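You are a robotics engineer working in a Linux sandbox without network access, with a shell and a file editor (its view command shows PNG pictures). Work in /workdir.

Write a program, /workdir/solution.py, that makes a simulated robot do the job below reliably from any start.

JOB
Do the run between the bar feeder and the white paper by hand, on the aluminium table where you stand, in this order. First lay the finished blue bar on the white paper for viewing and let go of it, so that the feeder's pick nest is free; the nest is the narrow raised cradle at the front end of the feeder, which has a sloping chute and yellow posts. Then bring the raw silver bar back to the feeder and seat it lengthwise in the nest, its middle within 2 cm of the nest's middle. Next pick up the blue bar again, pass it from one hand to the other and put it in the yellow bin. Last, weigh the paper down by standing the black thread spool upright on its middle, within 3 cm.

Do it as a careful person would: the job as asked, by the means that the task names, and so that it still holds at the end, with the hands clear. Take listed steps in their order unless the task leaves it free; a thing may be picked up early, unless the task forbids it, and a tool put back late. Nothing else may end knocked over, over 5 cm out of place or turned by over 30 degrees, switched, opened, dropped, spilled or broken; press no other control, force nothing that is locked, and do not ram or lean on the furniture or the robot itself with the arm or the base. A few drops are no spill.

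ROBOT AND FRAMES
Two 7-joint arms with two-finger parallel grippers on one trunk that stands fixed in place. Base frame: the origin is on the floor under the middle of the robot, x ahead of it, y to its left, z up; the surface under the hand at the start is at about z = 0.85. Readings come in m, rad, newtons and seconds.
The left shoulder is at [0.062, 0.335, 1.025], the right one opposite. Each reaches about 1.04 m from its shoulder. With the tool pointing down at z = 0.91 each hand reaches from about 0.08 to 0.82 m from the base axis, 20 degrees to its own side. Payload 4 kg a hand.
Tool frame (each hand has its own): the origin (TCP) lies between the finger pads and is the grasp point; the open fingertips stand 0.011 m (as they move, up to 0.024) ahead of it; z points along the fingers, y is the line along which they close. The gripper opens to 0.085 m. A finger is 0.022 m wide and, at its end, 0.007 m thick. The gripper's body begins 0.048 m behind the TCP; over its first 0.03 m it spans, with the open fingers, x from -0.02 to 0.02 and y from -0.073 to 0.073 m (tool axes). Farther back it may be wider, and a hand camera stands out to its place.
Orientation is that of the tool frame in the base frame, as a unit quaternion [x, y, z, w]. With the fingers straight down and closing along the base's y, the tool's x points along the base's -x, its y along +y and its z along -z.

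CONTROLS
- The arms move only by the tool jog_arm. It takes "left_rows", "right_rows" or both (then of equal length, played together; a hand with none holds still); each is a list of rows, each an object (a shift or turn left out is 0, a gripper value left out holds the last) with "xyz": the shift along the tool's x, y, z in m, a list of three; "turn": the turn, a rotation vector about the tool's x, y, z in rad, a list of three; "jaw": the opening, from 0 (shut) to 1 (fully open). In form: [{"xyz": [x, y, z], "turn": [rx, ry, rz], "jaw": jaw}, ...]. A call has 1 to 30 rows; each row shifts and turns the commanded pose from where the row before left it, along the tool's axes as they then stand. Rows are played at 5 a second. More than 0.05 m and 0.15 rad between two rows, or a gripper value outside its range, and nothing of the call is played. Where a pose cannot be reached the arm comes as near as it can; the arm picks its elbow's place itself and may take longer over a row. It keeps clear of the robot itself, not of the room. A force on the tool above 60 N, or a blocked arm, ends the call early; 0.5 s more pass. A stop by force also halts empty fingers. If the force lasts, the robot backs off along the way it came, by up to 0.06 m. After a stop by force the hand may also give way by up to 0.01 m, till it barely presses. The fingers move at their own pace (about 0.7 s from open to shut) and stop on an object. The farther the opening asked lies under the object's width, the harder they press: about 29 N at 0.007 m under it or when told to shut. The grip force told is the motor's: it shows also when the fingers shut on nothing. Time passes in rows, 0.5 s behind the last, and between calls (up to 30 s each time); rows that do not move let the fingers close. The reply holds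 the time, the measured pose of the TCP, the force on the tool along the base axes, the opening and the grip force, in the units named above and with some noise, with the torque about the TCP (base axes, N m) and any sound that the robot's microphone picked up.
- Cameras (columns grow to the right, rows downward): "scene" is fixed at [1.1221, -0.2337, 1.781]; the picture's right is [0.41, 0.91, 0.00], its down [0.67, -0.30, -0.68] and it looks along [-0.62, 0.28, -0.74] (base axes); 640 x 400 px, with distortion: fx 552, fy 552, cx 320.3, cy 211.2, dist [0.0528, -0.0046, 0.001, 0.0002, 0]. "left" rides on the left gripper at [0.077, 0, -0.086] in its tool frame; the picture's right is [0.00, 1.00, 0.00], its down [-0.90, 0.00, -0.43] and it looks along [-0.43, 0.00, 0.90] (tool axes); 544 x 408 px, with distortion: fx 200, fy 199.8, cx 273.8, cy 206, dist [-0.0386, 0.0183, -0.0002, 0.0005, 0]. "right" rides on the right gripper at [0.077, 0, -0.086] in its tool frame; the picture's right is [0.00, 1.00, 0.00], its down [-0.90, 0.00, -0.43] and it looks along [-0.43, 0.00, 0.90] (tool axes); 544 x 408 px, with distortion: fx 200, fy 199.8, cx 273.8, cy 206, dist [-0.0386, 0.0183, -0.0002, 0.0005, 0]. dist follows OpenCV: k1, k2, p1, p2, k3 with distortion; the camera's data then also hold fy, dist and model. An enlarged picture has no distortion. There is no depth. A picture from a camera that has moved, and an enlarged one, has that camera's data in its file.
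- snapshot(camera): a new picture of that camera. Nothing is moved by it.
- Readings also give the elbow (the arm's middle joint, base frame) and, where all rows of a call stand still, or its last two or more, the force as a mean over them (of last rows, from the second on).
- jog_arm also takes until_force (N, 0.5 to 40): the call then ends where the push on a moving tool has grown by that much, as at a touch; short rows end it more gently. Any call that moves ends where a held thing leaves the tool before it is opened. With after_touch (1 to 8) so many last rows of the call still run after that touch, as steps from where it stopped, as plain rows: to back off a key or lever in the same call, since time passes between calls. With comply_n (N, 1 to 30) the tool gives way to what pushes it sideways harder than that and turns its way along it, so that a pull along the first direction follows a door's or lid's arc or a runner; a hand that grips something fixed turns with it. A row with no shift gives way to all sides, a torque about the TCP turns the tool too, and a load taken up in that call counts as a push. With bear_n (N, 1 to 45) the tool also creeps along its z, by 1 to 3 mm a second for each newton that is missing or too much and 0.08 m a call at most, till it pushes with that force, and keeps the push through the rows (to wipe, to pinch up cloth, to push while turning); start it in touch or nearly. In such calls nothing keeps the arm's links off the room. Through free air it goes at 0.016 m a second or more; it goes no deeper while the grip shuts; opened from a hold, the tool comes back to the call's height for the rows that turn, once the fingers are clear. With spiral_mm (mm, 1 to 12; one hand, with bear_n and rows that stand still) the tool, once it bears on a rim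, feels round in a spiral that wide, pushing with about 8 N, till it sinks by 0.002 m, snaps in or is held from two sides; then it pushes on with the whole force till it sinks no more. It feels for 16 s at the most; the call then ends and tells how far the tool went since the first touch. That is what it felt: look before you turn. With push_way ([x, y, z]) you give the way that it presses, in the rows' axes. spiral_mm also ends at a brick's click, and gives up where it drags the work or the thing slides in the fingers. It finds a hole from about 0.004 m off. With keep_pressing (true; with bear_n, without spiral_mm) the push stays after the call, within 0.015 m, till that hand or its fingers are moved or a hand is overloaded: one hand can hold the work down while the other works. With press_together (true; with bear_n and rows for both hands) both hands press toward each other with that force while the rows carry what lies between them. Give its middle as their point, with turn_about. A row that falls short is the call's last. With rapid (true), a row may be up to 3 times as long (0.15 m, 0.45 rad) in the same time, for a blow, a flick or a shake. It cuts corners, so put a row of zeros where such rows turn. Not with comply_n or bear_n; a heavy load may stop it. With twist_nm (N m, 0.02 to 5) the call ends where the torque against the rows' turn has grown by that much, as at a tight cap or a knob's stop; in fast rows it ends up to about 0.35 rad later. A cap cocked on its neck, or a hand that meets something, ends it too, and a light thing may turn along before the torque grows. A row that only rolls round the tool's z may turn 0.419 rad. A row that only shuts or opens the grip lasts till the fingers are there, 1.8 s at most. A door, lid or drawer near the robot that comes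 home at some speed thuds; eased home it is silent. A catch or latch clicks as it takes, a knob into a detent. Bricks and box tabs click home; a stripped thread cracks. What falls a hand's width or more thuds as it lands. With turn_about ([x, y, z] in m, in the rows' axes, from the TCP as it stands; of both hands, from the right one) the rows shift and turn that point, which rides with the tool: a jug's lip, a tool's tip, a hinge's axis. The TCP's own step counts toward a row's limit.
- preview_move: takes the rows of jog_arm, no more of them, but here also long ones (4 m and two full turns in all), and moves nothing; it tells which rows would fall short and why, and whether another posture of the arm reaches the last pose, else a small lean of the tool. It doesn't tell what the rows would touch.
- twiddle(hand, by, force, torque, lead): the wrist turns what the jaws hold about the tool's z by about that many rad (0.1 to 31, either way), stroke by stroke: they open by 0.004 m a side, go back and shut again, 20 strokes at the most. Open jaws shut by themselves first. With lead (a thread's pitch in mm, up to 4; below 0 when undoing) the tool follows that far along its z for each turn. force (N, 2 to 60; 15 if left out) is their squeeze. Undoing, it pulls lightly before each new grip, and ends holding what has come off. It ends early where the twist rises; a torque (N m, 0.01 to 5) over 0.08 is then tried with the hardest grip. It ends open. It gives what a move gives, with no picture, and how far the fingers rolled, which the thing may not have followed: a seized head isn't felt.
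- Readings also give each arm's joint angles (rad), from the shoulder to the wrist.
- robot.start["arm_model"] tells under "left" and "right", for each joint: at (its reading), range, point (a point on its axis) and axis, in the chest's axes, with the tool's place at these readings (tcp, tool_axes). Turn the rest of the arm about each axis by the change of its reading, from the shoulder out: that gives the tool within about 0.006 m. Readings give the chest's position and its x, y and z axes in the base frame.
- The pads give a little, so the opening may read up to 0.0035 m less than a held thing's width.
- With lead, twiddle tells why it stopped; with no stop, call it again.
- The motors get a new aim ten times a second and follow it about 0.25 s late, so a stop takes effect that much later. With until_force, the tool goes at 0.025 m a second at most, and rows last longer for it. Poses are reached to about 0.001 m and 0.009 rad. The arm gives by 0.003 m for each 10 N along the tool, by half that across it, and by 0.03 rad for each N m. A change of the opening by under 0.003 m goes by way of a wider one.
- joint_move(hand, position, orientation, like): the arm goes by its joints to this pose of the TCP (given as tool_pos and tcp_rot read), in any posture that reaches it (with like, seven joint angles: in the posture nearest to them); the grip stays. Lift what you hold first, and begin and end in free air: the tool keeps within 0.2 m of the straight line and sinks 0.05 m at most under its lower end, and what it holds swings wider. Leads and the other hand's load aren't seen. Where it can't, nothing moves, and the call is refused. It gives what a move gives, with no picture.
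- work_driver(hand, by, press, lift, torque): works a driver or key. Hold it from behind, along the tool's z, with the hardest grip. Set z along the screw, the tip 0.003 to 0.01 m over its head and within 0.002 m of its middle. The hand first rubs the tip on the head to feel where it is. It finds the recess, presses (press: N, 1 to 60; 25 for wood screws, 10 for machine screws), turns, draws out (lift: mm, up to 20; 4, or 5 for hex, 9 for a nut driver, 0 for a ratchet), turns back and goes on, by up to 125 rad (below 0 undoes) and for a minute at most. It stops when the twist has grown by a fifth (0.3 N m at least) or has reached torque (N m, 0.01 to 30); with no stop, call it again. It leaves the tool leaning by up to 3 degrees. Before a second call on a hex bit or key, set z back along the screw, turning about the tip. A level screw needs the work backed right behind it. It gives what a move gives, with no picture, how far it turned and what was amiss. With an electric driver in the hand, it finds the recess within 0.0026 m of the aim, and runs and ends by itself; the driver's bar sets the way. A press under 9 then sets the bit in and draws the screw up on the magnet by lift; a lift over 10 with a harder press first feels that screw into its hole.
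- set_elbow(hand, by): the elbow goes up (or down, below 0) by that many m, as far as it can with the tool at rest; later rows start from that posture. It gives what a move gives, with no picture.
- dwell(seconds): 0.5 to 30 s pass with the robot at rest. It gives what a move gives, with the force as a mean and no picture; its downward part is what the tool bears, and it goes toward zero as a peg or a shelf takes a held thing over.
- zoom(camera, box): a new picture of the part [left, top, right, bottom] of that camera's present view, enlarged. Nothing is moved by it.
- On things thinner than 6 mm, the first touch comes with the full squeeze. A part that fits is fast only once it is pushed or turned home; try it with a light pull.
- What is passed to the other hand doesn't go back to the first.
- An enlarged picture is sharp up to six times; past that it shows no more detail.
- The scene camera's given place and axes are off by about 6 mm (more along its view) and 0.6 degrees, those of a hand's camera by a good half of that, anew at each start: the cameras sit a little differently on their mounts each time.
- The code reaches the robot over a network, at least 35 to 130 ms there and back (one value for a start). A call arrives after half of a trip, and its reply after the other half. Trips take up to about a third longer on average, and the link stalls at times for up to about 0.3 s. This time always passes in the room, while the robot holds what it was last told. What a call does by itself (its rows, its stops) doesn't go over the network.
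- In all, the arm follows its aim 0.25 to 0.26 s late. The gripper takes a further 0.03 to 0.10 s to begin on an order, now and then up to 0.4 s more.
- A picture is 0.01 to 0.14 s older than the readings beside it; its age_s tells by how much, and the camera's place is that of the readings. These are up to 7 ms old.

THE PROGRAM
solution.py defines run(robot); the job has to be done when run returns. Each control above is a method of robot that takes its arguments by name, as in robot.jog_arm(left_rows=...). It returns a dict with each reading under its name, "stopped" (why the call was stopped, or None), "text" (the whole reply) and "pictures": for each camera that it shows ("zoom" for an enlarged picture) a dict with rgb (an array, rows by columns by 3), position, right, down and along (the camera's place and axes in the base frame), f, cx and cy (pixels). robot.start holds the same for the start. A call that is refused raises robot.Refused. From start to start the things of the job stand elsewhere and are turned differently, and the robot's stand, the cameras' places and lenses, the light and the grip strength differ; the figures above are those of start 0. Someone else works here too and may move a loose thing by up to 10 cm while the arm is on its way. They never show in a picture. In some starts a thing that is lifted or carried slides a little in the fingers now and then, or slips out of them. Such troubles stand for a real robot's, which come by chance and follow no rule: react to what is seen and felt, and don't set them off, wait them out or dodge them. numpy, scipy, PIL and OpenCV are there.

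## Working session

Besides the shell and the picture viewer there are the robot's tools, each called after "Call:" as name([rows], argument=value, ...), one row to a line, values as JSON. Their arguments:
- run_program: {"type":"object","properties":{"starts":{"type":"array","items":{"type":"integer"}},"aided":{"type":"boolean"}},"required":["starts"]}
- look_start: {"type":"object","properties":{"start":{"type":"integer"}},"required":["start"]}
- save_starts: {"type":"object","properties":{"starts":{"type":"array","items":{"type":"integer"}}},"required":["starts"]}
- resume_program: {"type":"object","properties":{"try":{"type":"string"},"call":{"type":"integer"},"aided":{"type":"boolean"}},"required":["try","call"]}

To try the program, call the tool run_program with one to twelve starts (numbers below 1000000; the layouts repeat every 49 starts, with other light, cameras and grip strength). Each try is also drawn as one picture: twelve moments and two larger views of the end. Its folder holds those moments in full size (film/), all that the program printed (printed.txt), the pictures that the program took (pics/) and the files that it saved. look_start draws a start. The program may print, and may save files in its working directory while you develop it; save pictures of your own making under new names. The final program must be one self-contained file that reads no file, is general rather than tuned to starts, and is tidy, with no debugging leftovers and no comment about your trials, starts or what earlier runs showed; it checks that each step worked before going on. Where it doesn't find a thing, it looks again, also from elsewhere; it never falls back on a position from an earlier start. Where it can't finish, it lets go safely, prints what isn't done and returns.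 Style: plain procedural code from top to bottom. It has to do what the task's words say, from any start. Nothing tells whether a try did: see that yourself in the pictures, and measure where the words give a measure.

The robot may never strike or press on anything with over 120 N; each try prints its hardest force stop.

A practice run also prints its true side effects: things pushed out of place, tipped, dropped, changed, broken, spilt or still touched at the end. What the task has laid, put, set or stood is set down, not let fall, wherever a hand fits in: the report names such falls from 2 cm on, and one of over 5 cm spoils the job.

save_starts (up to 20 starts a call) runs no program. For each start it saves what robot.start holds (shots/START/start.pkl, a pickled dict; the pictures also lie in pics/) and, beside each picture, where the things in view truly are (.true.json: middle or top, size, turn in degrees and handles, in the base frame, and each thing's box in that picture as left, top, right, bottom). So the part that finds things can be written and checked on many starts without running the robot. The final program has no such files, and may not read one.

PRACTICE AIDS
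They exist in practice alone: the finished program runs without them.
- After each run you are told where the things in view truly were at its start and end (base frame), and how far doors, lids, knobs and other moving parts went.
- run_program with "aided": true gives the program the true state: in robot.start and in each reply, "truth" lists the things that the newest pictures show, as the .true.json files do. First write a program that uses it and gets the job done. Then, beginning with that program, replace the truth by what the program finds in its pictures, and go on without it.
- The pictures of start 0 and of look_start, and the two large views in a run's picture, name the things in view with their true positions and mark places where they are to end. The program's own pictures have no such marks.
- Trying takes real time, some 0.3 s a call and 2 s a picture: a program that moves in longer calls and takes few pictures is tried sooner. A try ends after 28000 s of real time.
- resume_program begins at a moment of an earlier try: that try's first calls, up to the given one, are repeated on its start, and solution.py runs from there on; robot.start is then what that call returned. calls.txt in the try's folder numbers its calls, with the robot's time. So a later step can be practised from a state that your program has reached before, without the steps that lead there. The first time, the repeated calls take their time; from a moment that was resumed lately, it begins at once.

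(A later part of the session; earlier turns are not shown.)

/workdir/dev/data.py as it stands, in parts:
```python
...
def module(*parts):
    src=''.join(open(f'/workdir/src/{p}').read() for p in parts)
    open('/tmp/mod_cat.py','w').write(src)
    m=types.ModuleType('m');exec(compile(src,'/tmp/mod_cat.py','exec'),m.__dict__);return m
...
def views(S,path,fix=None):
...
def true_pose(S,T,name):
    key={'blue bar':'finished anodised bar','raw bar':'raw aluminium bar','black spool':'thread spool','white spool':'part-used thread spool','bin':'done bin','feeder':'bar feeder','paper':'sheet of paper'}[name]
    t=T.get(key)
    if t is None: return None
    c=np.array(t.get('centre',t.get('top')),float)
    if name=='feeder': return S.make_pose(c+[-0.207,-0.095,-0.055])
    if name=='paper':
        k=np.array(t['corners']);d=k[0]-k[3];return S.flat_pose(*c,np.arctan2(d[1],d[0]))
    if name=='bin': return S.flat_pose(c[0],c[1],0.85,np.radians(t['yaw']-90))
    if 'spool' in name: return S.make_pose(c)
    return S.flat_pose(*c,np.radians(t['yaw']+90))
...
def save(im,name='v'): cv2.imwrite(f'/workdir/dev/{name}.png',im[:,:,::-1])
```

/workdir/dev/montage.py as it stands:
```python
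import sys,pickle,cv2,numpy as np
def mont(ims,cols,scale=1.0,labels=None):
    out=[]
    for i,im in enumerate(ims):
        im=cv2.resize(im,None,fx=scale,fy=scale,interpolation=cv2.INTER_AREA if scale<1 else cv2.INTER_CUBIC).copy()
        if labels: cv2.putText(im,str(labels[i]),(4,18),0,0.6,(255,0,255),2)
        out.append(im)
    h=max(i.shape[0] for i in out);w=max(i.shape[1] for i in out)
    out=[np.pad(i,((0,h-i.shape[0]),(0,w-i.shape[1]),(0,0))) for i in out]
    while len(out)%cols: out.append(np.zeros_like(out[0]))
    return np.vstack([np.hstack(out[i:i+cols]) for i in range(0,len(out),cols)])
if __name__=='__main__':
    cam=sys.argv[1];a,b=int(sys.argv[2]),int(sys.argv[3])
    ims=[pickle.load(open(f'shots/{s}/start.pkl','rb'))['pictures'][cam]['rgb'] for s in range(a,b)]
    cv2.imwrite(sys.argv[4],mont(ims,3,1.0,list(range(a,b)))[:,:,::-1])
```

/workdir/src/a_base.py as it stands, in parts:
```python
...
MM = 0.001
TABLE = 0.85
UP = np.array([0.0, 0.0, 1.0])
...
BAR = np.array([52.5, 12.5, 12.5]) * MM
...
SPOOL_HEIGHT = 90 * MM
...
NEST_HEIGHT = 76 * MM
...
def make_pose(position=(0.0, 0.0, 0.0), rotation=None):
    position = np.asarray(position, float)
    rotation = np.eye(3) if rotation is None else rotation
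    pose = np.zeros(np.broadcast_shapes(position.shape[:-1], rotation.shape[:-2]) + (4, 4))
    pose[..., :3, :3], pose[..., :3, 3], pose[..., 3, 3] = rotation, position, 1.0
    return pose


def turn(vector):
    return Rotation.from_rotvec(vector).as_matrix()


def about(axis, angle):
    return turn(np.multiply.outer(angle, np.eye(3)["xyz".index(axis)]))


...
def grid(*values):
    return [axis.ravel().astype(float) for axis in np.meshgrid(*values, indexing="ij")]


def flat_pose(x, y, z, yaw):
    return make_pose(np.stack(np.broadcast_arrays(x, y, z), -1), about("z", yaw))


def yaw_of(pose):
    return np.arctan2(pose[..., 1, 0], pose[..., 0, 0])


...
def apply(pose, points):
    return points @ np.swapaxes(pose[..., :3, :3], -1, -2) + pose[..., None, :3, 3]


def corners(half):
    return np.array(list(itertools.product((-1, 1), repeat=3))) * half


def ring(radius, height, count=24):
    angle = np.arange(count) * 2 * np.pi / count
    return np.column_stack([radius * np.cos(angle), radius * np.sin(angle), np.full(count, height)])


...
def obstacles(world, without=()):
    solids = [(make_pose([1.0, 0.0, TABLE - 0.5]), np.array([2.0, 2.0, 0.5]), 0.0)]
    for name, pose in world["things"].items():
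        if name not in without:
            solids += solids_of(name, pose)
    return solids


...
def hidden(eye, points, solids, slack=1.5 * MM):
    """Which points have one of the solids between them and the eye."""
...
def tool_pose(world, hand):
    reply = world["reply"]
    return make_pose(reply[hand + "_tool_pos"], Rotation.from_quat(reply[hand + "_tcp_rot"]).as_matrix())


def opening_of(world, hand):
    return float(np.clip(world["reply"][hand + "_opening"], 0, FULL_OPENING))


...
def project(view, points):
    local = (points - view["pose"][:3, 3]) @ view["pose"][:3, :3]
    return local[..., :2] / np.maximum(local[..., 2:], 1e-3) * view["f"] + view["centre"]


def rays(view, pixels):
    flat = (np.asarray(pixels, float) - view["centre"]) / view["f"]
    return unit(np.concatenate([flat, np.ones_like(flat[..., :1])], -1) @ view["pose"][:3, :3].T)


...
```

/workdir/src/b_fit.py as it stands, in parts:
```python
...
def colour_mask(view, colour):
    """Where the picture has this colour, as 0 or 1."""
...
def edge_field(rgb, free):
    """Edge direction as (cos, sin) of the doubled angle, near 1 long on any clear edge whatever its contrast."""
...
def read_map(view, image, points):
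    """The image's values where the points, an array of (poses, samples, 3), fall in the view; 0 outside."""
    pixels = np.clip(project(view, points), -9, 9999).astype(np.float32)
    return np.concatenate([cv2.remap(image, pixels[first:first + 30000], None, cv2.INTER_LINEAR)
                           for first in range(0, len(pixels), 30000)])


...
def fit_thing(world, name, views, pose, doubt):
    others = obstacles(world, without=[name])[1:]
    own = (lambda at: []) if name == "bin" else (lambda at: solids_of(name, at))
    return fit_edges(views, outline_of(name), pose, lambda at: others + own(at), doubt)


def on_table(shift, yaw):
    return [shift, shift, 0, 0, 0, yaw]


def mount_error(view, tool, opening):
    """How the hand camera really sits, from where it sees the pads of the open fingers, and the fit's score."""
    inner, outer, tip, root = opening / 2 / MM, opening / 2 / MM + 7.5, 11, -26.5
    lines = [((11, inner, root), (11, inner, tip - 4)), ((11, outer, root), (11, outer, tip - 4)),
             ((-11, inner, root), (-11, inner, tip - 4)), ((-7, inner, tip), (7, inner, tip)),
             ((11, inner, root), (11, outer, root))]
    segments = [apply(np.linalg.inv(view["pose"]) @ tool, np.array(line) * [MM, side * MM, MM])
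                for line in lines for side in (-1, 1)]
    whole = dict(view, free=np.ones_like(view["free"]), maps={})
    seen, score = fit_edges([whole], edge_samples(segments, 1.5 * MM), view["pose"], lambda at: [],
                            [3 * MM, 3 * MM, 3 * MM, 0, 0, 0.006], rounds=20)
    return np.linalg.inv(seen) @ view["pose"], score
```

```bash
cd /workdir; sed -i 's/\[3 \* MM, 3 \* MM, 3 \* MM, 0, 0, 0.006\], rounds=20/[3 * MM, 3 * MM, 3 * MM, 0, 0, 0]/' src/b_fit.py; cat >> src/b_fit.py <<'E'


COMPASS = ring(1.0, 0.0, 32)[:, :2]


def silhouette(view, colour, point, radius):
    """How far the blob of this colour round the point reaches each way, and where it may go on unseen."""
    mask = np.zeros_like(view["free"])
    scale = view["f"] / np.linalg.norm(point - view["pose"][:3, 3])
    cv2.circle(mask, np.clip(project(view, point), -9999, 9999).astype(int).tolist(), int(radius * scale), 1, -1)
    speck = np.ones((max(1, int(2 * MM * scale)) | 1,) * 2, np.uint8)
    whole = cv2.morphologyEx(colour_mask(view, colour).astype(np.uint8), cv2.MORPH_OPEN, speck)
    _, labels = cv2.connectedComponents(whole)
    areas = np.bincount(labels[(mask > 0) & (whole > 0)], minlength=1)
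    if areas.max() < 12:
        return None
    rows, columns = np.nonzero(np.isin(labels, np.flatnonzero(areas > 0.2 * areas.max())))
    pixels = np.column_stack([columns, rows])
    hull = cv2.convexHull(pixels.astype(np.int32))[:, 0]
    ends = hull[np.argmax(hull @ COMPASS.T, 0)]
    inside = cv2.erode(view["free"], np.ones((7, 7), np.uint8), borderValue=0)
    return {"view": view, "reach": np.sum(ends * COMPASS, 1) + 0.3, "cut": inside[ends[:, 1], ends[:, 0]] == 0,
            "middle": pixels.mean(0), "scale": scale}


def hull_gaps(blobs, points):
    """By how many millimetres the points' picture reaches beyond each blob, each way."""
    gaps = []
    for blob in blobs:
        gap = ((project(blob["view"], points) @ COMPASS.T).max(0) - blob["reach"]) / blob["scale"] / MM
        gaps.append(np.where(blob["cut"], np.minimum(gap, 0), gap))
    return np.concatenate(gaps)


def fit_hull(blobs, points, starts, freedoms, grain=1.0):
    """The best of the poses, reached from the starts, that give the points these silhouettes, and its misfit in mm."""
    def moved(start, values):
        step = np.zeros(6)
        step[freedoms] = values
        return start @ make_pose(step[:3] * 0.05, turn(step[3:]))

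    fits = []
    for start in starts:
        result = least_squares(lambda values: hull_gaps(blobs, apply(moved(start, values), points)),
                               np.zeros(len(freedoms)), loss="soft_l1", f_scale=grain, max_nfev=30)
        fits.append((result.cost, moved(start, result.x), np.percentile(np.abs(result.fun), 70)))
    return min(fits, key=lambda fit: fit[0])[1:]


def crossing_of(blobs, height):
    """Where the lines of sight to the blobs meet, drawn weakly toward this height."""
    matrix, target = 0.002 * np.outer(UP, UP), 0.002 * height * UP
    for blob in blobs:
        way = rays(blob["view"], blob["middle"])
        across = np.eye(3) - np.outer(way, way)
        matrix, target = matrix + across, target + across @ blob["view"]["pose"][:3, 3]
    return np.linalg.solve(matrix, target)


def blobs_in(views, colour, point, radius):
    return [blob for blob in (silhouette(view, colour, point, radius) for view in views) if blob]


def upright_bar(pose):
    """The same bar with its z through whichever long side faces most upward."""
    options = pose @ make_pose(rotation=about("x", np.arange(4) * np.pi / 2))
    return options[np.argmax(options[:, 2, 2])]


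def lies_flat(pose):
    return abs(pose[2, 3] - TABLE - BAR[2]) < 4 * MM and abs(pose[2, 0]) < 0.1


def laid_flat(pose):
    return flat_pose(pose[0, 3], pose[1, 3], TABLE + BAR[2], yaw_of(pose))


def measure_blue_bar(world, views, guess):
    """The blue bar in any attitude, from two or more views; None if what they show isn't the bar."""
    blobs = blobs_in(views, "blue", guess[:3, 3], 0.07)
    if len(blobs) < 2:
        return None
    yaw, rise, roll = grid(np.radians([0, 45, 90, 135]), np.radians([0, 75]), np.radians([0, 45]))
    starts = make_pose(crossing_of(blobs, guess[2, 3]), about("z", yaw) @ about("y", rise) @ about("x", roll))
    pose, misfit = fit_hull(blobs, corners(BAR - 0.4 * MM), starts, [0, 1, 2, 3, 4, 5])
    if misfit > 3.0:
        return None
    if lies_flat(pose):
        return fit_thing(world, "blue bar", views, laid_flat(pose), on_table(1.5 * MM, 0.02))[0]
    return upright_bar(fit_thing(world, "blue bar", views, pose, [MM, MM, MM, 0.08, 0.02, 0.02])[0])


def measure_raw_bar(world, views, guess):
    pose, score = fit_thing(world, "raw bar", views, laid_flat(guess), on_table(3 * MM, 0.05))
    return pose if score > 0.3 else None


def measure_bin(world, views, guess):
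    blobs = blobs_in(views, "yellow", guess[:3, 3] + 0.06 * UP, 0.08)
    if not blobs:
        return None
    points = corners(np.array([116.5, 74, 62.5]) * MM) + 62.5 * MM * UP
    starts = flat_pose(*crossing_of(blobs, TABLE + 0.08)[:2], TABLE, np.radians([0, 45, 90, 135]))
    pose, misfit = fit_hull(blobs, points, starts, [0, 1, 5], grain=3.0)
    return fit_thing(world, "bin", views, pose, on_table(2 * MM, 0.015))[0] if misfit < 12 else None


def thread_shade(views, point):
    """The share of the thread round a standing spool's core that looks black."""
    points = point + ring(21 * MM, 36 * MM, 16)
    seen = sum(read_map(view, view["free"], points[None]).sum() for view in views)
    return sum(read_map(view, colour_mask(view, "black"), points[None]).sum() for view in views) / max(seen, 1)


def measure_standing_spool(views, guess):
    blobs = blobs_in(views, "red", guess[:3, 3] + 0.043 * UP, 0.025)
    if not blobs:
        return None
    points = np.vstack([ring(13.6 * MM, 45 * MM), ring(13.6 * MM, 39 * MM)])
    start = flat_pose(*crossing_of(blobs, TABLE + 0.088)[:2], TABLE + SPOOL_HEIGHT / 2, 0.0)
    pose, misfit = fit_hull(blobs, points, [start], [0, 1])
    return pose if misfit < 3.5 else None


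# ---------------------------------------------------------------- finding things on the table

def peaks_of(scores, points, apart, count):
    """The indices of the best-scoring points that lie apart from each other."""
    scores, found = scores.astype(float), []
    while len(found) < count and scores.max() > 0:
        found.append(int(np.argmax(scores)))
        scores[np.linalg.norm(points - points[found[-1]], axis=1) < apart] = 0
    return found


def colour_peaks(views, colour, size, heights, count):
    """Points over the table at which several views show a blob of this colour and about this size."""
    points = np.column_stack(grid(np.arange(0.2, 1.1, 0.006), np.arange(-0.8, 0.8, 0.006), TABLE + np.array(heights)))
    votes = np.zeros(len(points))
    for view in views:
        pixels = size * view["f"] / np.linalg.norm(view["pose"][:3, 3] - [0.6, 0.0, TABLE])
        near, far = (cv2.blur(colour_mask(view, colour), (int(pixels * k) | 1,) * 2) for k in (1, 4))
        votes += np.clip(2 * read_map(view, near - far, points[:, None])[:, 0], 0, 1)
    return [(points[index], votes[index]) for index in peaks_of(votes, points, 2 * size, count)]


def rectangle_peaks(views, half, height, solids, count):
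    """Poses at which the views show the edges of a level rectangle at this height, best first."""
    cell, origin = 0.002, np.array([0.15, -0.7])
    x, y = np.meshgrid(origin[0] + cell * np.arange(480), origin[1] + cell * np.arange(720))
    points = np.dstack([x, y, np.full_like(x, height)])
    field, weight = 0.0, 0.6
    for view in views:
        free = read_map(view, view["free"], points)
        coarse = points[::4, ::4].reshape(-1, 3)
        blocked = hidden(view["pose"][:3, 3], coarse, solids, slack=-0.01).reshape(180, 120).astype(np.uint8)
        free[cv2.resize(cv2.dilate(blocked, np.ones((2, 2), np.uint8)), (480, 720)) > 0] = 0
        sharp = min(1.0, view["f"] * cell / (view["pose"][2, 3] - height))
        field = field + sharp * edge_field(read_map(view, view["rgb"], points), free)
        weight = weight + sharp * free
    field = cv2.GaussianBlur((field / weight[..., None]).astype(np.float32), (0, 0), 1.2)
    reach = int(np.linalg.norm(half[:2]) / cell) + 2
    ends = corners(half * [1, 1, 0])[[0, 4, 6, 2]]
    best, best_yaw = np.zeros(x.shape), np.zeros(x.shape)
    for yaw in np.arange(0, np.pi, 2.0 / reach):
        sides = []
        for index in range(4):
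            first, last = ends[[index, (index + 1) % 4]] @ about("z", yaw).T / cell + reach
            line = np.zeros((2 * reach + 1,) * 2, np.uint8)
            cv2.line(line, np.rint(first[:2] * 16).astype(int).tolist(), np.rint(last[:2] * 16).astype(int).tolist(),
                     255, 1, cv2.LINE_AA, 4)
            facing = (field @ np.float32([-np.cos(2 * yaw), -np.sin(2 * yaw)])) * (-1) ** index
            sides.append(cv2.filter2D(facing, -1, (line / line.sum()).astype(np.float32)))
        score = np.mean(np.sqrt(np.maximum(sides, 0)), 0) ** 2
        best_yaw[score > best] = yaw
        best = np.maximum(best, score)
    points = points.reshape(-1, 3)
    return [(flat_pose(*points[index], best_yaw.flat[index]), best.flat[index])
            for index in peaks_of(best.ravel(), points, half[0], count)]


def find_feeder(world, views):
    """The yellow posts give the feeder's rough place, its edges the rest."""
    posts = np.column_stack(grid((42, 194), (206,), np.linspace(-40, 175, 8))) * MM
    trials = flat_pose(*grid(np.arange(0.4, 1.1, 0.01), np.arange(-0.3, 0.7, 0.01), [TABLE + NEST_HEIGHT],
                             np.radians(np.arange(-45, 46, 5))))
    votes, points = np.zeros(len(trials)), apply(trials, posts)
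    for view in views:
        yellow = colour_mask(view, "yellow")
        wide = cv2.morphologyEx(yellow, cv2.MORPH_OPEN, np.ones((25, 25), np.uint8))
        thin = cv2.dilate(yellow * (1 - cv2.dilate(wide, np.ones((15, 15), np.uint8))), np.ones((3, 3), np.uint8))
        votes += read_map(view, cv2.GaussianBlur(thin, (0, 0), 2), points).mean(1)
    hand_views = [view for view in views if view["camera"] != "scene"]
    fits = [fit_thing(world, "feeder", hand_views, trials[index], on_table(8 * MM, 0.03))
            for index in peaks_of(votes, trials[:, :3, 3], 0.02, 3)]
    pose, score = max(fits, key=lambda fit: fit[1], default=(None, 0))
    return (pose if score > 0.18 else None), score
E
cd dev; cat > t_find.py <<'E'
from data import *
import time
S=module('a_base.py','b_fit.py')
np.set_printoptions(suppress=True,linewidth=200)
def err(P,T,sym=np.pi):
    if P is None: return 'NONE'
    d=(S.yaw_of(P)-S.yaw_of(T)+sym/2)%sym-sym/2
    return '%s %.1f'%(np.round((P-T)[:3,3]*1000,1),np.degrees(d))
which=sys.argv[1].split(',')
for s in (4,10,13,15,16,18,19,24,2,3,12,17):
    w,V=views(S,f'/workdir/runs/006_start{s}')
    T={n:true_pose(S,V[0]['truth'],n) for n in ('feeder','blue bar','raw bar','bin','paper','black spool','white spool')}
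    for h,tag in (('left','feeder'),('right','bin')):
        v=[v for v in V if v['tag']==tag][0];w['reply']=v['reply'];e,sc=S.mount_error(v,S.tool_pose(w,h),S.opening_of(w,h))
        for v in V:
            if v['camera']==h: v['pose']=v['pose']@e
    W=[v for v in V if v['tag'] in('start','survey')];H=[v for v in W if v['camera']!='scene']
    tg=lambda t:[v for v in V if v['tag']==t]
    t=time.time();o=[]
    if 'feeder' in which:
        P,sc=S.find_feeder(w,W);o+=[err(P,T['feeder'],6.28),round(sc,2)]
    w['things']['feeder']=T['feeder']
    if 'blue' in which:
        pk=S.colour_peaks(W,'blue',0.025,[0.015,0.04,0.065,0.09],2);o+=[np.round((pk[0][0]-T['blue bar'][:3,3])*1000),[round(p[1],1) for p in pk]]
        for vs in (tg('blue')[:2],tg('blue')[1:]):
            P=S.measure_blue_bar(w,vs,S.make_pose(pk[0][0]));o+=['|',err(P,T['blue bar']),np.degrees(np.arcsin(P[2,:2])).round(1) if P is not None else '']
    if 'bin' in which:
        pk=S.colour_peaks(W,'yellow',0.12,[0.06],2);o+=[np.round((pk[0][0]-T['bin'][:3,3])*1000),[round(p[1],1) for p in pk]]
        G=S.make_pose(pk[0][0]-[0,0,.06])
        o+=[err(S.measure_bin(w,H,G),T['bin']),'|',err(S.measure_bin(w,tg('bin'),G),T['bin'])]
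    if 'spool' in which:
        pk=S.colour_peaks(W,'red',0.028,[0.088],4)
        for p,sc in pk:
            G=S.make_pose(p-[0,0,0.043]);n=min(('black spool','white spool'),key=lambda n:np.linalg.norm(T[n][:3,3]-p));P=S.measure_standing_spool(H,G)
            o+=['|',n[0],'%.1f %.2f'%(sc,S.thread_shade(H,G[:3,3])),err(P,T[n])[:-4]]
        o+=['close',err(S.measure_standing_spool(tg('spool'),T['black spool']),T['black spool'])]
    for n in ('bin','black spool','white spool','blue bar'): w['things'][n]=T[n]
    if 'paper' in which:
        pk=S.rectangle_peaks(H,S.PAPER,S.TABLE,S.obstacles(w)[1:],2);o+=[err(pk[0][0],T['paper']),[round(p[1],2) for p in pk]]
        for vs in (H,tg('paper')):
            P,sc=S.fit_thing(w,'paper',vs,pk[0][0],S.on_table(.004,.02));o+=['|',err(P,T['paper']),round(sc,2)]
    if 'raw' in which:
        pk=S.rectangle_peaks(H,S.BAR,S.TABLE+.025,S.obstacles(w)[1:],3);o+=[err(pk[0][0],T['raw bar']),[round(p[1],2) for p in pk]]
        for vs in (H,tg('raw')[:1],tg('raw')[1:]):
            P,sc=S.fit_thing(w,'raw bar',vs,S.laid_flat(pk[0][0]),S.on_table(.003,.05));o+=['|',err(P,T['raw bar']),round(sc,2)]
    print(s,*o,'t=%.1f'%(time.time()-t))
E
for k in feeder blue bin spool paper raw; do echo == $k; python3 t_find.py $k 2>&1 | sed 's/np.float64//g'; done
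```

```text
== feeder
4 [2.9 1.3 0. ] 0.2 0.3 t=5.9
10 NONE 0.14 t=5.1
13 NONE 0.05 t=6.9
15 [-1.3 -1.   0. ] 0.1 0.39 t=5.9
16 [-1.9  1.8  0. ] 0.0 0.36 t=6.1
18 [-0.3  1.8  0. ] 0.3 0.35 t=6.3
19 [181.7  48.8   0. ] 51.1 0.19 t=5.8
24 [ 11.3 -22.2   0. ] 6.5 0.21 t=5.7
2 [2.3 0.6 0. ] 0.0 0.38 t=6.3
3 NONE 0.14 t=5.7
12 NONE 0.17 t=5.3
17 [ 0.7 -0.   0. ] 0.0 0.37 t=6.3
== blue
4 [ 13. -28. -20.] [(6.0), (5.0)] | [ 0.3  1.5 -5.5] 0.6 [-6.   4.1] | [ 2.5 -0.3 -2.8] 1.0 [-3.4  4.2] t=2.1
10 [-23.   2.   3.] [(6.9), (4.3)] | [-0.1  0.2  0.5] -0.4 [0. 0.] | [-0.1  0.1  0.5] -0.3 [0. 0.] t=1.7
13 [  5. -39. -19.] [(6.3), (6.0)] | [ 0.1 -0.3  0.7] -0.3 [27.5 -0.4] | [ 0.6  0.5 -1.4] -0.2 [25.3 -2.7] t=1.6
15 [-4. -8.  3.] [(6.0), (4.9)] | [-1.7  1.7  0.5] 0.0 [0. 0.] | [-1.3  0.4  0.5] 0.0 [0. 0.] t=1.6
16 [10. -2. 11.] [(4.5), (3.1)] | [-1.3  0.8 -0.5] 89.2 [69.3 -0.4] | [-0.3  0.6 -1.1] -89.7 [-70.4   0.1] t=1.3
18 [ 33.   7. -11.] [(5.0), (4.3)] | [-0.5  1.7 -3.1] -0.1 [-1.6 36.8] | [ 0.1  0.9 -0.1] -0.3 [11.8 35.3] t=1.4
19 [-20.  15. -19.] [(4.8), (3.5)] | [ 0.   0.9 -1.1] -0.1 [ 0.2 -0.9] | [ 0.7  1.8 -3.3] -0.3 [  0.3 -10.2] t=1.4
24 [-38.   2.   3.] [(6.0), (5.8)] | [-0.9 -0.5  0.5] 75.3 [0. 0.] | [-1.1 -0.5  0.5] 75.3 [0. 0.] t=1.5
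2 [-35.   6.   2.] [(6.6), (6.1)] | [ 0.6 -0.4 -0.5] 90.0 [0. 0.] | [ 0.7 -0.8 -0.5] 89.9 [0. 0.] t=1.6
3 [ 25. -11.   3.] [(6.9), (6.0)] | [0.1 0.3 0.5] -0.7 [0. 0.] | [-0.   0.1  0.5] -0.5 [0. 0.] t=2.4
12 [ -1. -44.   5.] [(5.0), (4.0)] | [ 0.6  0.1 -0.3] 0.0 [ 3.5 -0.5] | [ 1.4  0.1 -0.7] 0.1 [-3.3  3.5] t=2.3
17 [ 25.   7. -11.] [(5.0), (4.9)] | [-0.1  0.1 -3.2] 0.2 [-0.1 37. ] | [0.3 0.2 0.1] -1.4 [-9.6 42.5] t=1.9
== bin
4 [-28. -59.  60.] [(3.0), (1.1)] NONE | [ 1.1 -0.2  0. ] 0.4 t=0.5
10 [21.  4. 60.] [(7.0), (0.8)] [-1.4  0.4  0. ] 0.3 | [-1.6  0.5  0. ] -0.2 t=1.1
13 [67. 77. 60.] [(3.5), (1.6)] [ 0.6 -2.2  0. ] -0.2 | [-0.2  3.   0. ] -0.4 t=1.0
15 [ 69. -15.  60.] [(4.1), (1.0)] [-2.4  0.7  0. ] 0.7 | [-2.2  0.1  0. ] 0.4 t=0.8
16 [61. 84. 60.] [(4.6), (1.4)] [-1.8  0.1  0. ] 0.1 | [-1.7  0.3  0. ] 0.4 t=1.0
18 [ 26. -60.  60.] [(5.0), (1.2)] NONE | [0.2 1.1 0. ] -0.6 t=0.4
19 [ 13. -93.  60.] [(4.6), (3.0)] NONE | [-1.5  1.3  0. ] -0.2 t=0.5
24 [-34.  48.  60.] [(5.0), (1.4)] [-1.6  1.3  0. ] 0.3 | [2.5 4.3 0. ] 0.4 t=1.0
2 [ 33. -52.  60.] [(5.0), (1.1)] NONE | [-1.7  2.3  0. ] -0.7 t=0.4
3 [-32. -83.  60.] [(4.0), (2.2)] [-2.3 -3.6  0. ] -0.7 | [-0.8 -1.5  0. ] -0.6 t=1.3
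12 [60. 49. 60.] [(5.1), (1.0)] [-1.8 -2.7  0. ] -0.5 | [-2.  -0.3  0. ] 1.0 t=1.3
17 [ 53. -15.  60.] [(5.1), (1.0)] NONE | [-0.7 -0.8  0. ] 0.8 t=0.6
== spool
4 | w 4.6 0.02  | b 3.8 0.63  | w 1.0 0.12 [-116.6  134.     0. ] | w 1.0 0.29  close [0.7 0.1 0. ] 0.0 t=0.2
10 | w 4.9 0.00 [-0.8  0.5  0. ] | b 4.0 0.64 [ 2.2 -0.1  0. ] | w 1.0 0.39  | w 1.0 0.23 [-151.3  134.2    0. ] close [-0.2  0.2  0. ] 0.0 t=0.2
13 | w 4.9 0.00  | b 4.0 0.58  | w 1.0 0.21  | w 1.0 0.40  close [ 0.5 -1.1  0. ] 0.0 t=0.2
15 | w 3.0 0.00 [-0.9 -2.3  0. ] | b 3.0 0.63  close [-1.4 -0.4  0. ] 0.0 t=0.2
16 | w 5.0 0.00 [-2.9 -0.7  0. ] | b 3.7 0.58  | w 1.0 0.17  | w 1.0 0.04  close [-0.8  0.6  0. ] 0.0 t=0.3
18 | b 5.9 0.67 [0.5 1.5 0. ] | w 4.8 0.00 [0.8 1.9 0. ] | w 1.0 0.45  | w 1.0 0.34  close [-0.9  0.6  0. ] 0.0 t=0.2
19 | w 3.8 0.00 [-0.3 -2.   0. ] | b 3.0 0.59  | w 1.0 0.12  | w 1.0 0.27  close [ 0.3 -0.   0. ] 0.0 t=0.2
24 | w 3.7 0.00 [-2.7 -0.9  0. ] | b 3.1 0.74 [ 0.2 -0.6  0. ] | w 1.0 0.27 [-253.    67.1    0. ] | w 1.0 0.25  close [-0.8 -0.5  0. ] 0.0 t=0.2
2 | b 4.0 0.65  | w 3.6 0.00 [0.9 1.4 0. ] | w 1.0 0.23  | w 1.0 0.34  close [0.6 0.3 0. ] 0.0 t=0.2
3 | w 5.6 0.08 [ 2.1 -0.7  0. ] | b 3.8 0.66 [1.5 1.8 0. ] | w 1.0 0.53  | w 1.0 0.36 [-232.    99.5    0. ] close [0.4 0.5 0. ] 0.0 t=0.2
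12 | w 4.0 0.00 [-1.3 -1.1  0. ] | b 3.0 0.56 [-0.1 -1.6  0. ] | w 1.0 0.09  | w 1.0 0.26  close [-0.1 -0.2  0. ] 0.0 t=0.3
17 | w 4.9 0.00 [-0.3  0.   0. ] | b 4.0 0.61 [0.1 1.2 0. ] | w 1.0 0.65  | w 1.0 0.68  close [ 0.8 -0.3  0. ] 0.0 t=0.2
== paper
4 [4. 2. 0.] -0.2 [(0.22), (0.17)] | [4.3 2.  0. ] -0.1 0.36 | [ 1.4 -1.3  0. ] 0.2 0.78 t=19.7
10 [0. 0. 0.] -0.2 [(0.35), (0.16)] | [-0.1  1.1  0. ] -0.1 0.63 | [1.1 0.3 0. ] -0.0 0.82 t=17.8
13 [0. 2. 0.] -0.2 [(0.36), (0.14)] | [-0.1  3.2  0. ] -0.1 0.56 | [-1.  -0.1  0. ] -0.3 0.86 t=17.0
15 [-2.  0.  0.] 0.3 [(0.38), (0.15)] | [-1.7  1.4  0. ] 0.2 0.63 | [-2.4  0.7  0. ] -0.1 0.82 t=17.2
16 [-2.  0.  0.] 0.3 [(0.4), (0.17)] | [-1.2  0.7  0. ] 0.2 0.58 | [-0.5  1.3  0. ] 0.1 0.75 t=17.7
18 [0. 0. 0.] 0.3 [(0.35), (0.2)] | [0.7 0.9 0. ] -0.1 0.54 | [-1.   3.4  0. ] 0.1 0.83 t=18.1
19 [0. 4. 0.] -0.2 [(0.26), (0.2)] | [0.3 3.4 0. ] -0.1 0.41 | [ 1.2 -0.2  0. ] 0.1 0.52 t=17.6
24 [0. 0. 0.] -0.2 [(0.31), (0.2)] | [-0.8 -0.5  0. ] -0.1 0.45 | [-1.8 -1.1  0. ] -0.1 0.87 t=18.4
2 [0. 1. 0.] 0.1 [(0.31), (0.18)] | [0.2 1.4 0. ] -0.2 0.51 | [0.9 0.2 0. ] -0.0 0.75 t=21.2
3 [0. 0. 0.] -0.2 [(0.32), (0.18)] | [ 0.6 -0.8  0. ] -0.1 0.52 | [0.7 0.5 0. ] -0.4 0.84 t=20.5
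12 [0. 0. 0.] 0.3 [(0.37), (0.15)] | [-2.3 -0.9  0. ] 0.5 0.53 | [ 1.6 -0.3  0. ] 0.2 0.83 t=17.5
17 [0. 0. 0.] 0.3 [(0.4), (0.17)] | [1.3 0.2 0. ] 0.2 0.63 | [-0.8 -0.2  0. ] 0.2 0.88 t=17.9
== raw
4 [  -9. -581.   13.] 16.4 [(0.21), (0.16), (0.16)] | [  -6.8 -582.3    0.5] 19.1 0.36 | [  -7.  -580.4    0.5] 10.9 0.0 | [  -7.  -580.4    0.5] 10.9 0.0 t=6.1
10 [-2.  0. 13.] 0.0 [(0.24), (0.18), (0.17)] | [-1.2  2.4  0.5] -0.2 0.39 | [-2.1  4.4  0.5] 0.2 0.45 | [-2.2  2.8  0.5] -0.3 0.46 t=6.4
13 [-1.  3. 13.] 0.0 [(0.26), (0.22), (0.17)] | [-1.9  2.2  0.5] 0.3 0.42 | [-1.4  0.8  0.5] -0.5 0.65 | [-0.9  0.7  0.5] -0.3 0.67 t=7.0
15 [-2.  1. 13.] 0.0 [(0.27), (0.19), (0.17)] | [-2.1 -0.7  0.5] -0.6 0.43 | [-2.3 -0.   0.5] -0.1 0.6 | [-1.3  0.3  0.5] 0.0 0.65 t=6.2
16 [ 0. -1. 13.] 0.0 [(0.26), (0.18), (0.17)] | [-4.3 -4.9  0.5] -0.0 0.38 | [-0.   4.6  0.5] 0.5 0.49 | [0.1 0.4 0.5] 0.3 0.67 t=6.2
18 [ 2.  1. 13.] 0.0 [(0.23), (0.17), (0.17)] | [1.4 4.2 0.5] -0.4 0.39 | [-0.7  2.2  0.5] -0.1 0.57 | [-2.1  1.3  0.5] 0.2 0.61 t=6.4
19 [-2. -1. 13.] 0.0 [(0.23), (0.2), (0.17)] | [-1.9 -0.6  0.5] 0.1 0.4 | [1.7 4.7 0.5] 0.2 0.56 | [1.7 0.8 0.5] 0.7 0.49 t=6.0
24 [-3. -2. 13.] 0.0 [(0.24), (0.22), (0.19)] | [-4.1 -2.5  0.5] -1.3 0.34 | [-1.8 -0.3  0.5] -0.3 0.59 | [-1.8 -0.4  0.5] -0.0 0.65 t=5.8
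2 [438. -17.  13.] -4.0 [(0.26), (0.24), (0.19)] | [438.9 -16.8   0.5] -3.6 0.57 | [435.9 -16.9   0.5] -9.5 0.0 | [435.9 -16.9   0.5] -9.5 0.0 t=5.6
3 [-3.  1. 13.] 0.0 [(0.2), (0.19), (0.15)] | [-4.1 -2.3  0.5] -0.9 0.33 | [-2.4  5.4  0.5] -1.0 0.45 | [-10.5  11.6   0.5] -1.0 0.26 t=5.7
12 [-3.  0. 13.] 0.0 [(0.24), (0.23), (0.15)] | [-4.3 -4.4  0.5] 0.0 0.33 | [1.4 3.9 0.5] 0.6 0.47 | [ 0.9 -0.1  0.5] 0.2 0.65 t=5.9
17 [-122. -857.   13.] 4.1 [(0.2), (0.18), (0.18)] | [-121.4 -859.     0.5] 3.9 0.29 | [-119.9 -856.8    0.5] -1.4 0.0 | [-119.9 -856.8    0.5] -1.4 0.0 t=5.3
```

```bash
cd /workdir/dev; python3 - <<'E'
from data import *
S=module('a_base.py','b_fit.py')
ims=[];lab=[]
for s in (10,13,19,12):
    w,V=views(S,f'/workdir/runs/006_start{s}')
    v=[v for v in V if v['tag']=='survey'][2]
    im=v['rgb'].copy(); im[S.colour_mask(v,'yellow')>0]=(255,0,255); ims.append(im[:300]);lab.append(s)
a=mont(ims,4,0.8,lab)
ims=[];lab=[]
for s in (10,16,19,3,12,24):
    w,V=views(S,f'/workdir/runs/006_start{s}')
    v=[v for v in V if v['tag']=='raw'][0]
    ims.append(v['rgb'][40:370,130:420]);lab.append(s)
b=mont(ims,6,1,lab)
save(mont([a,b],1))
E
```

```text
(no output)
```

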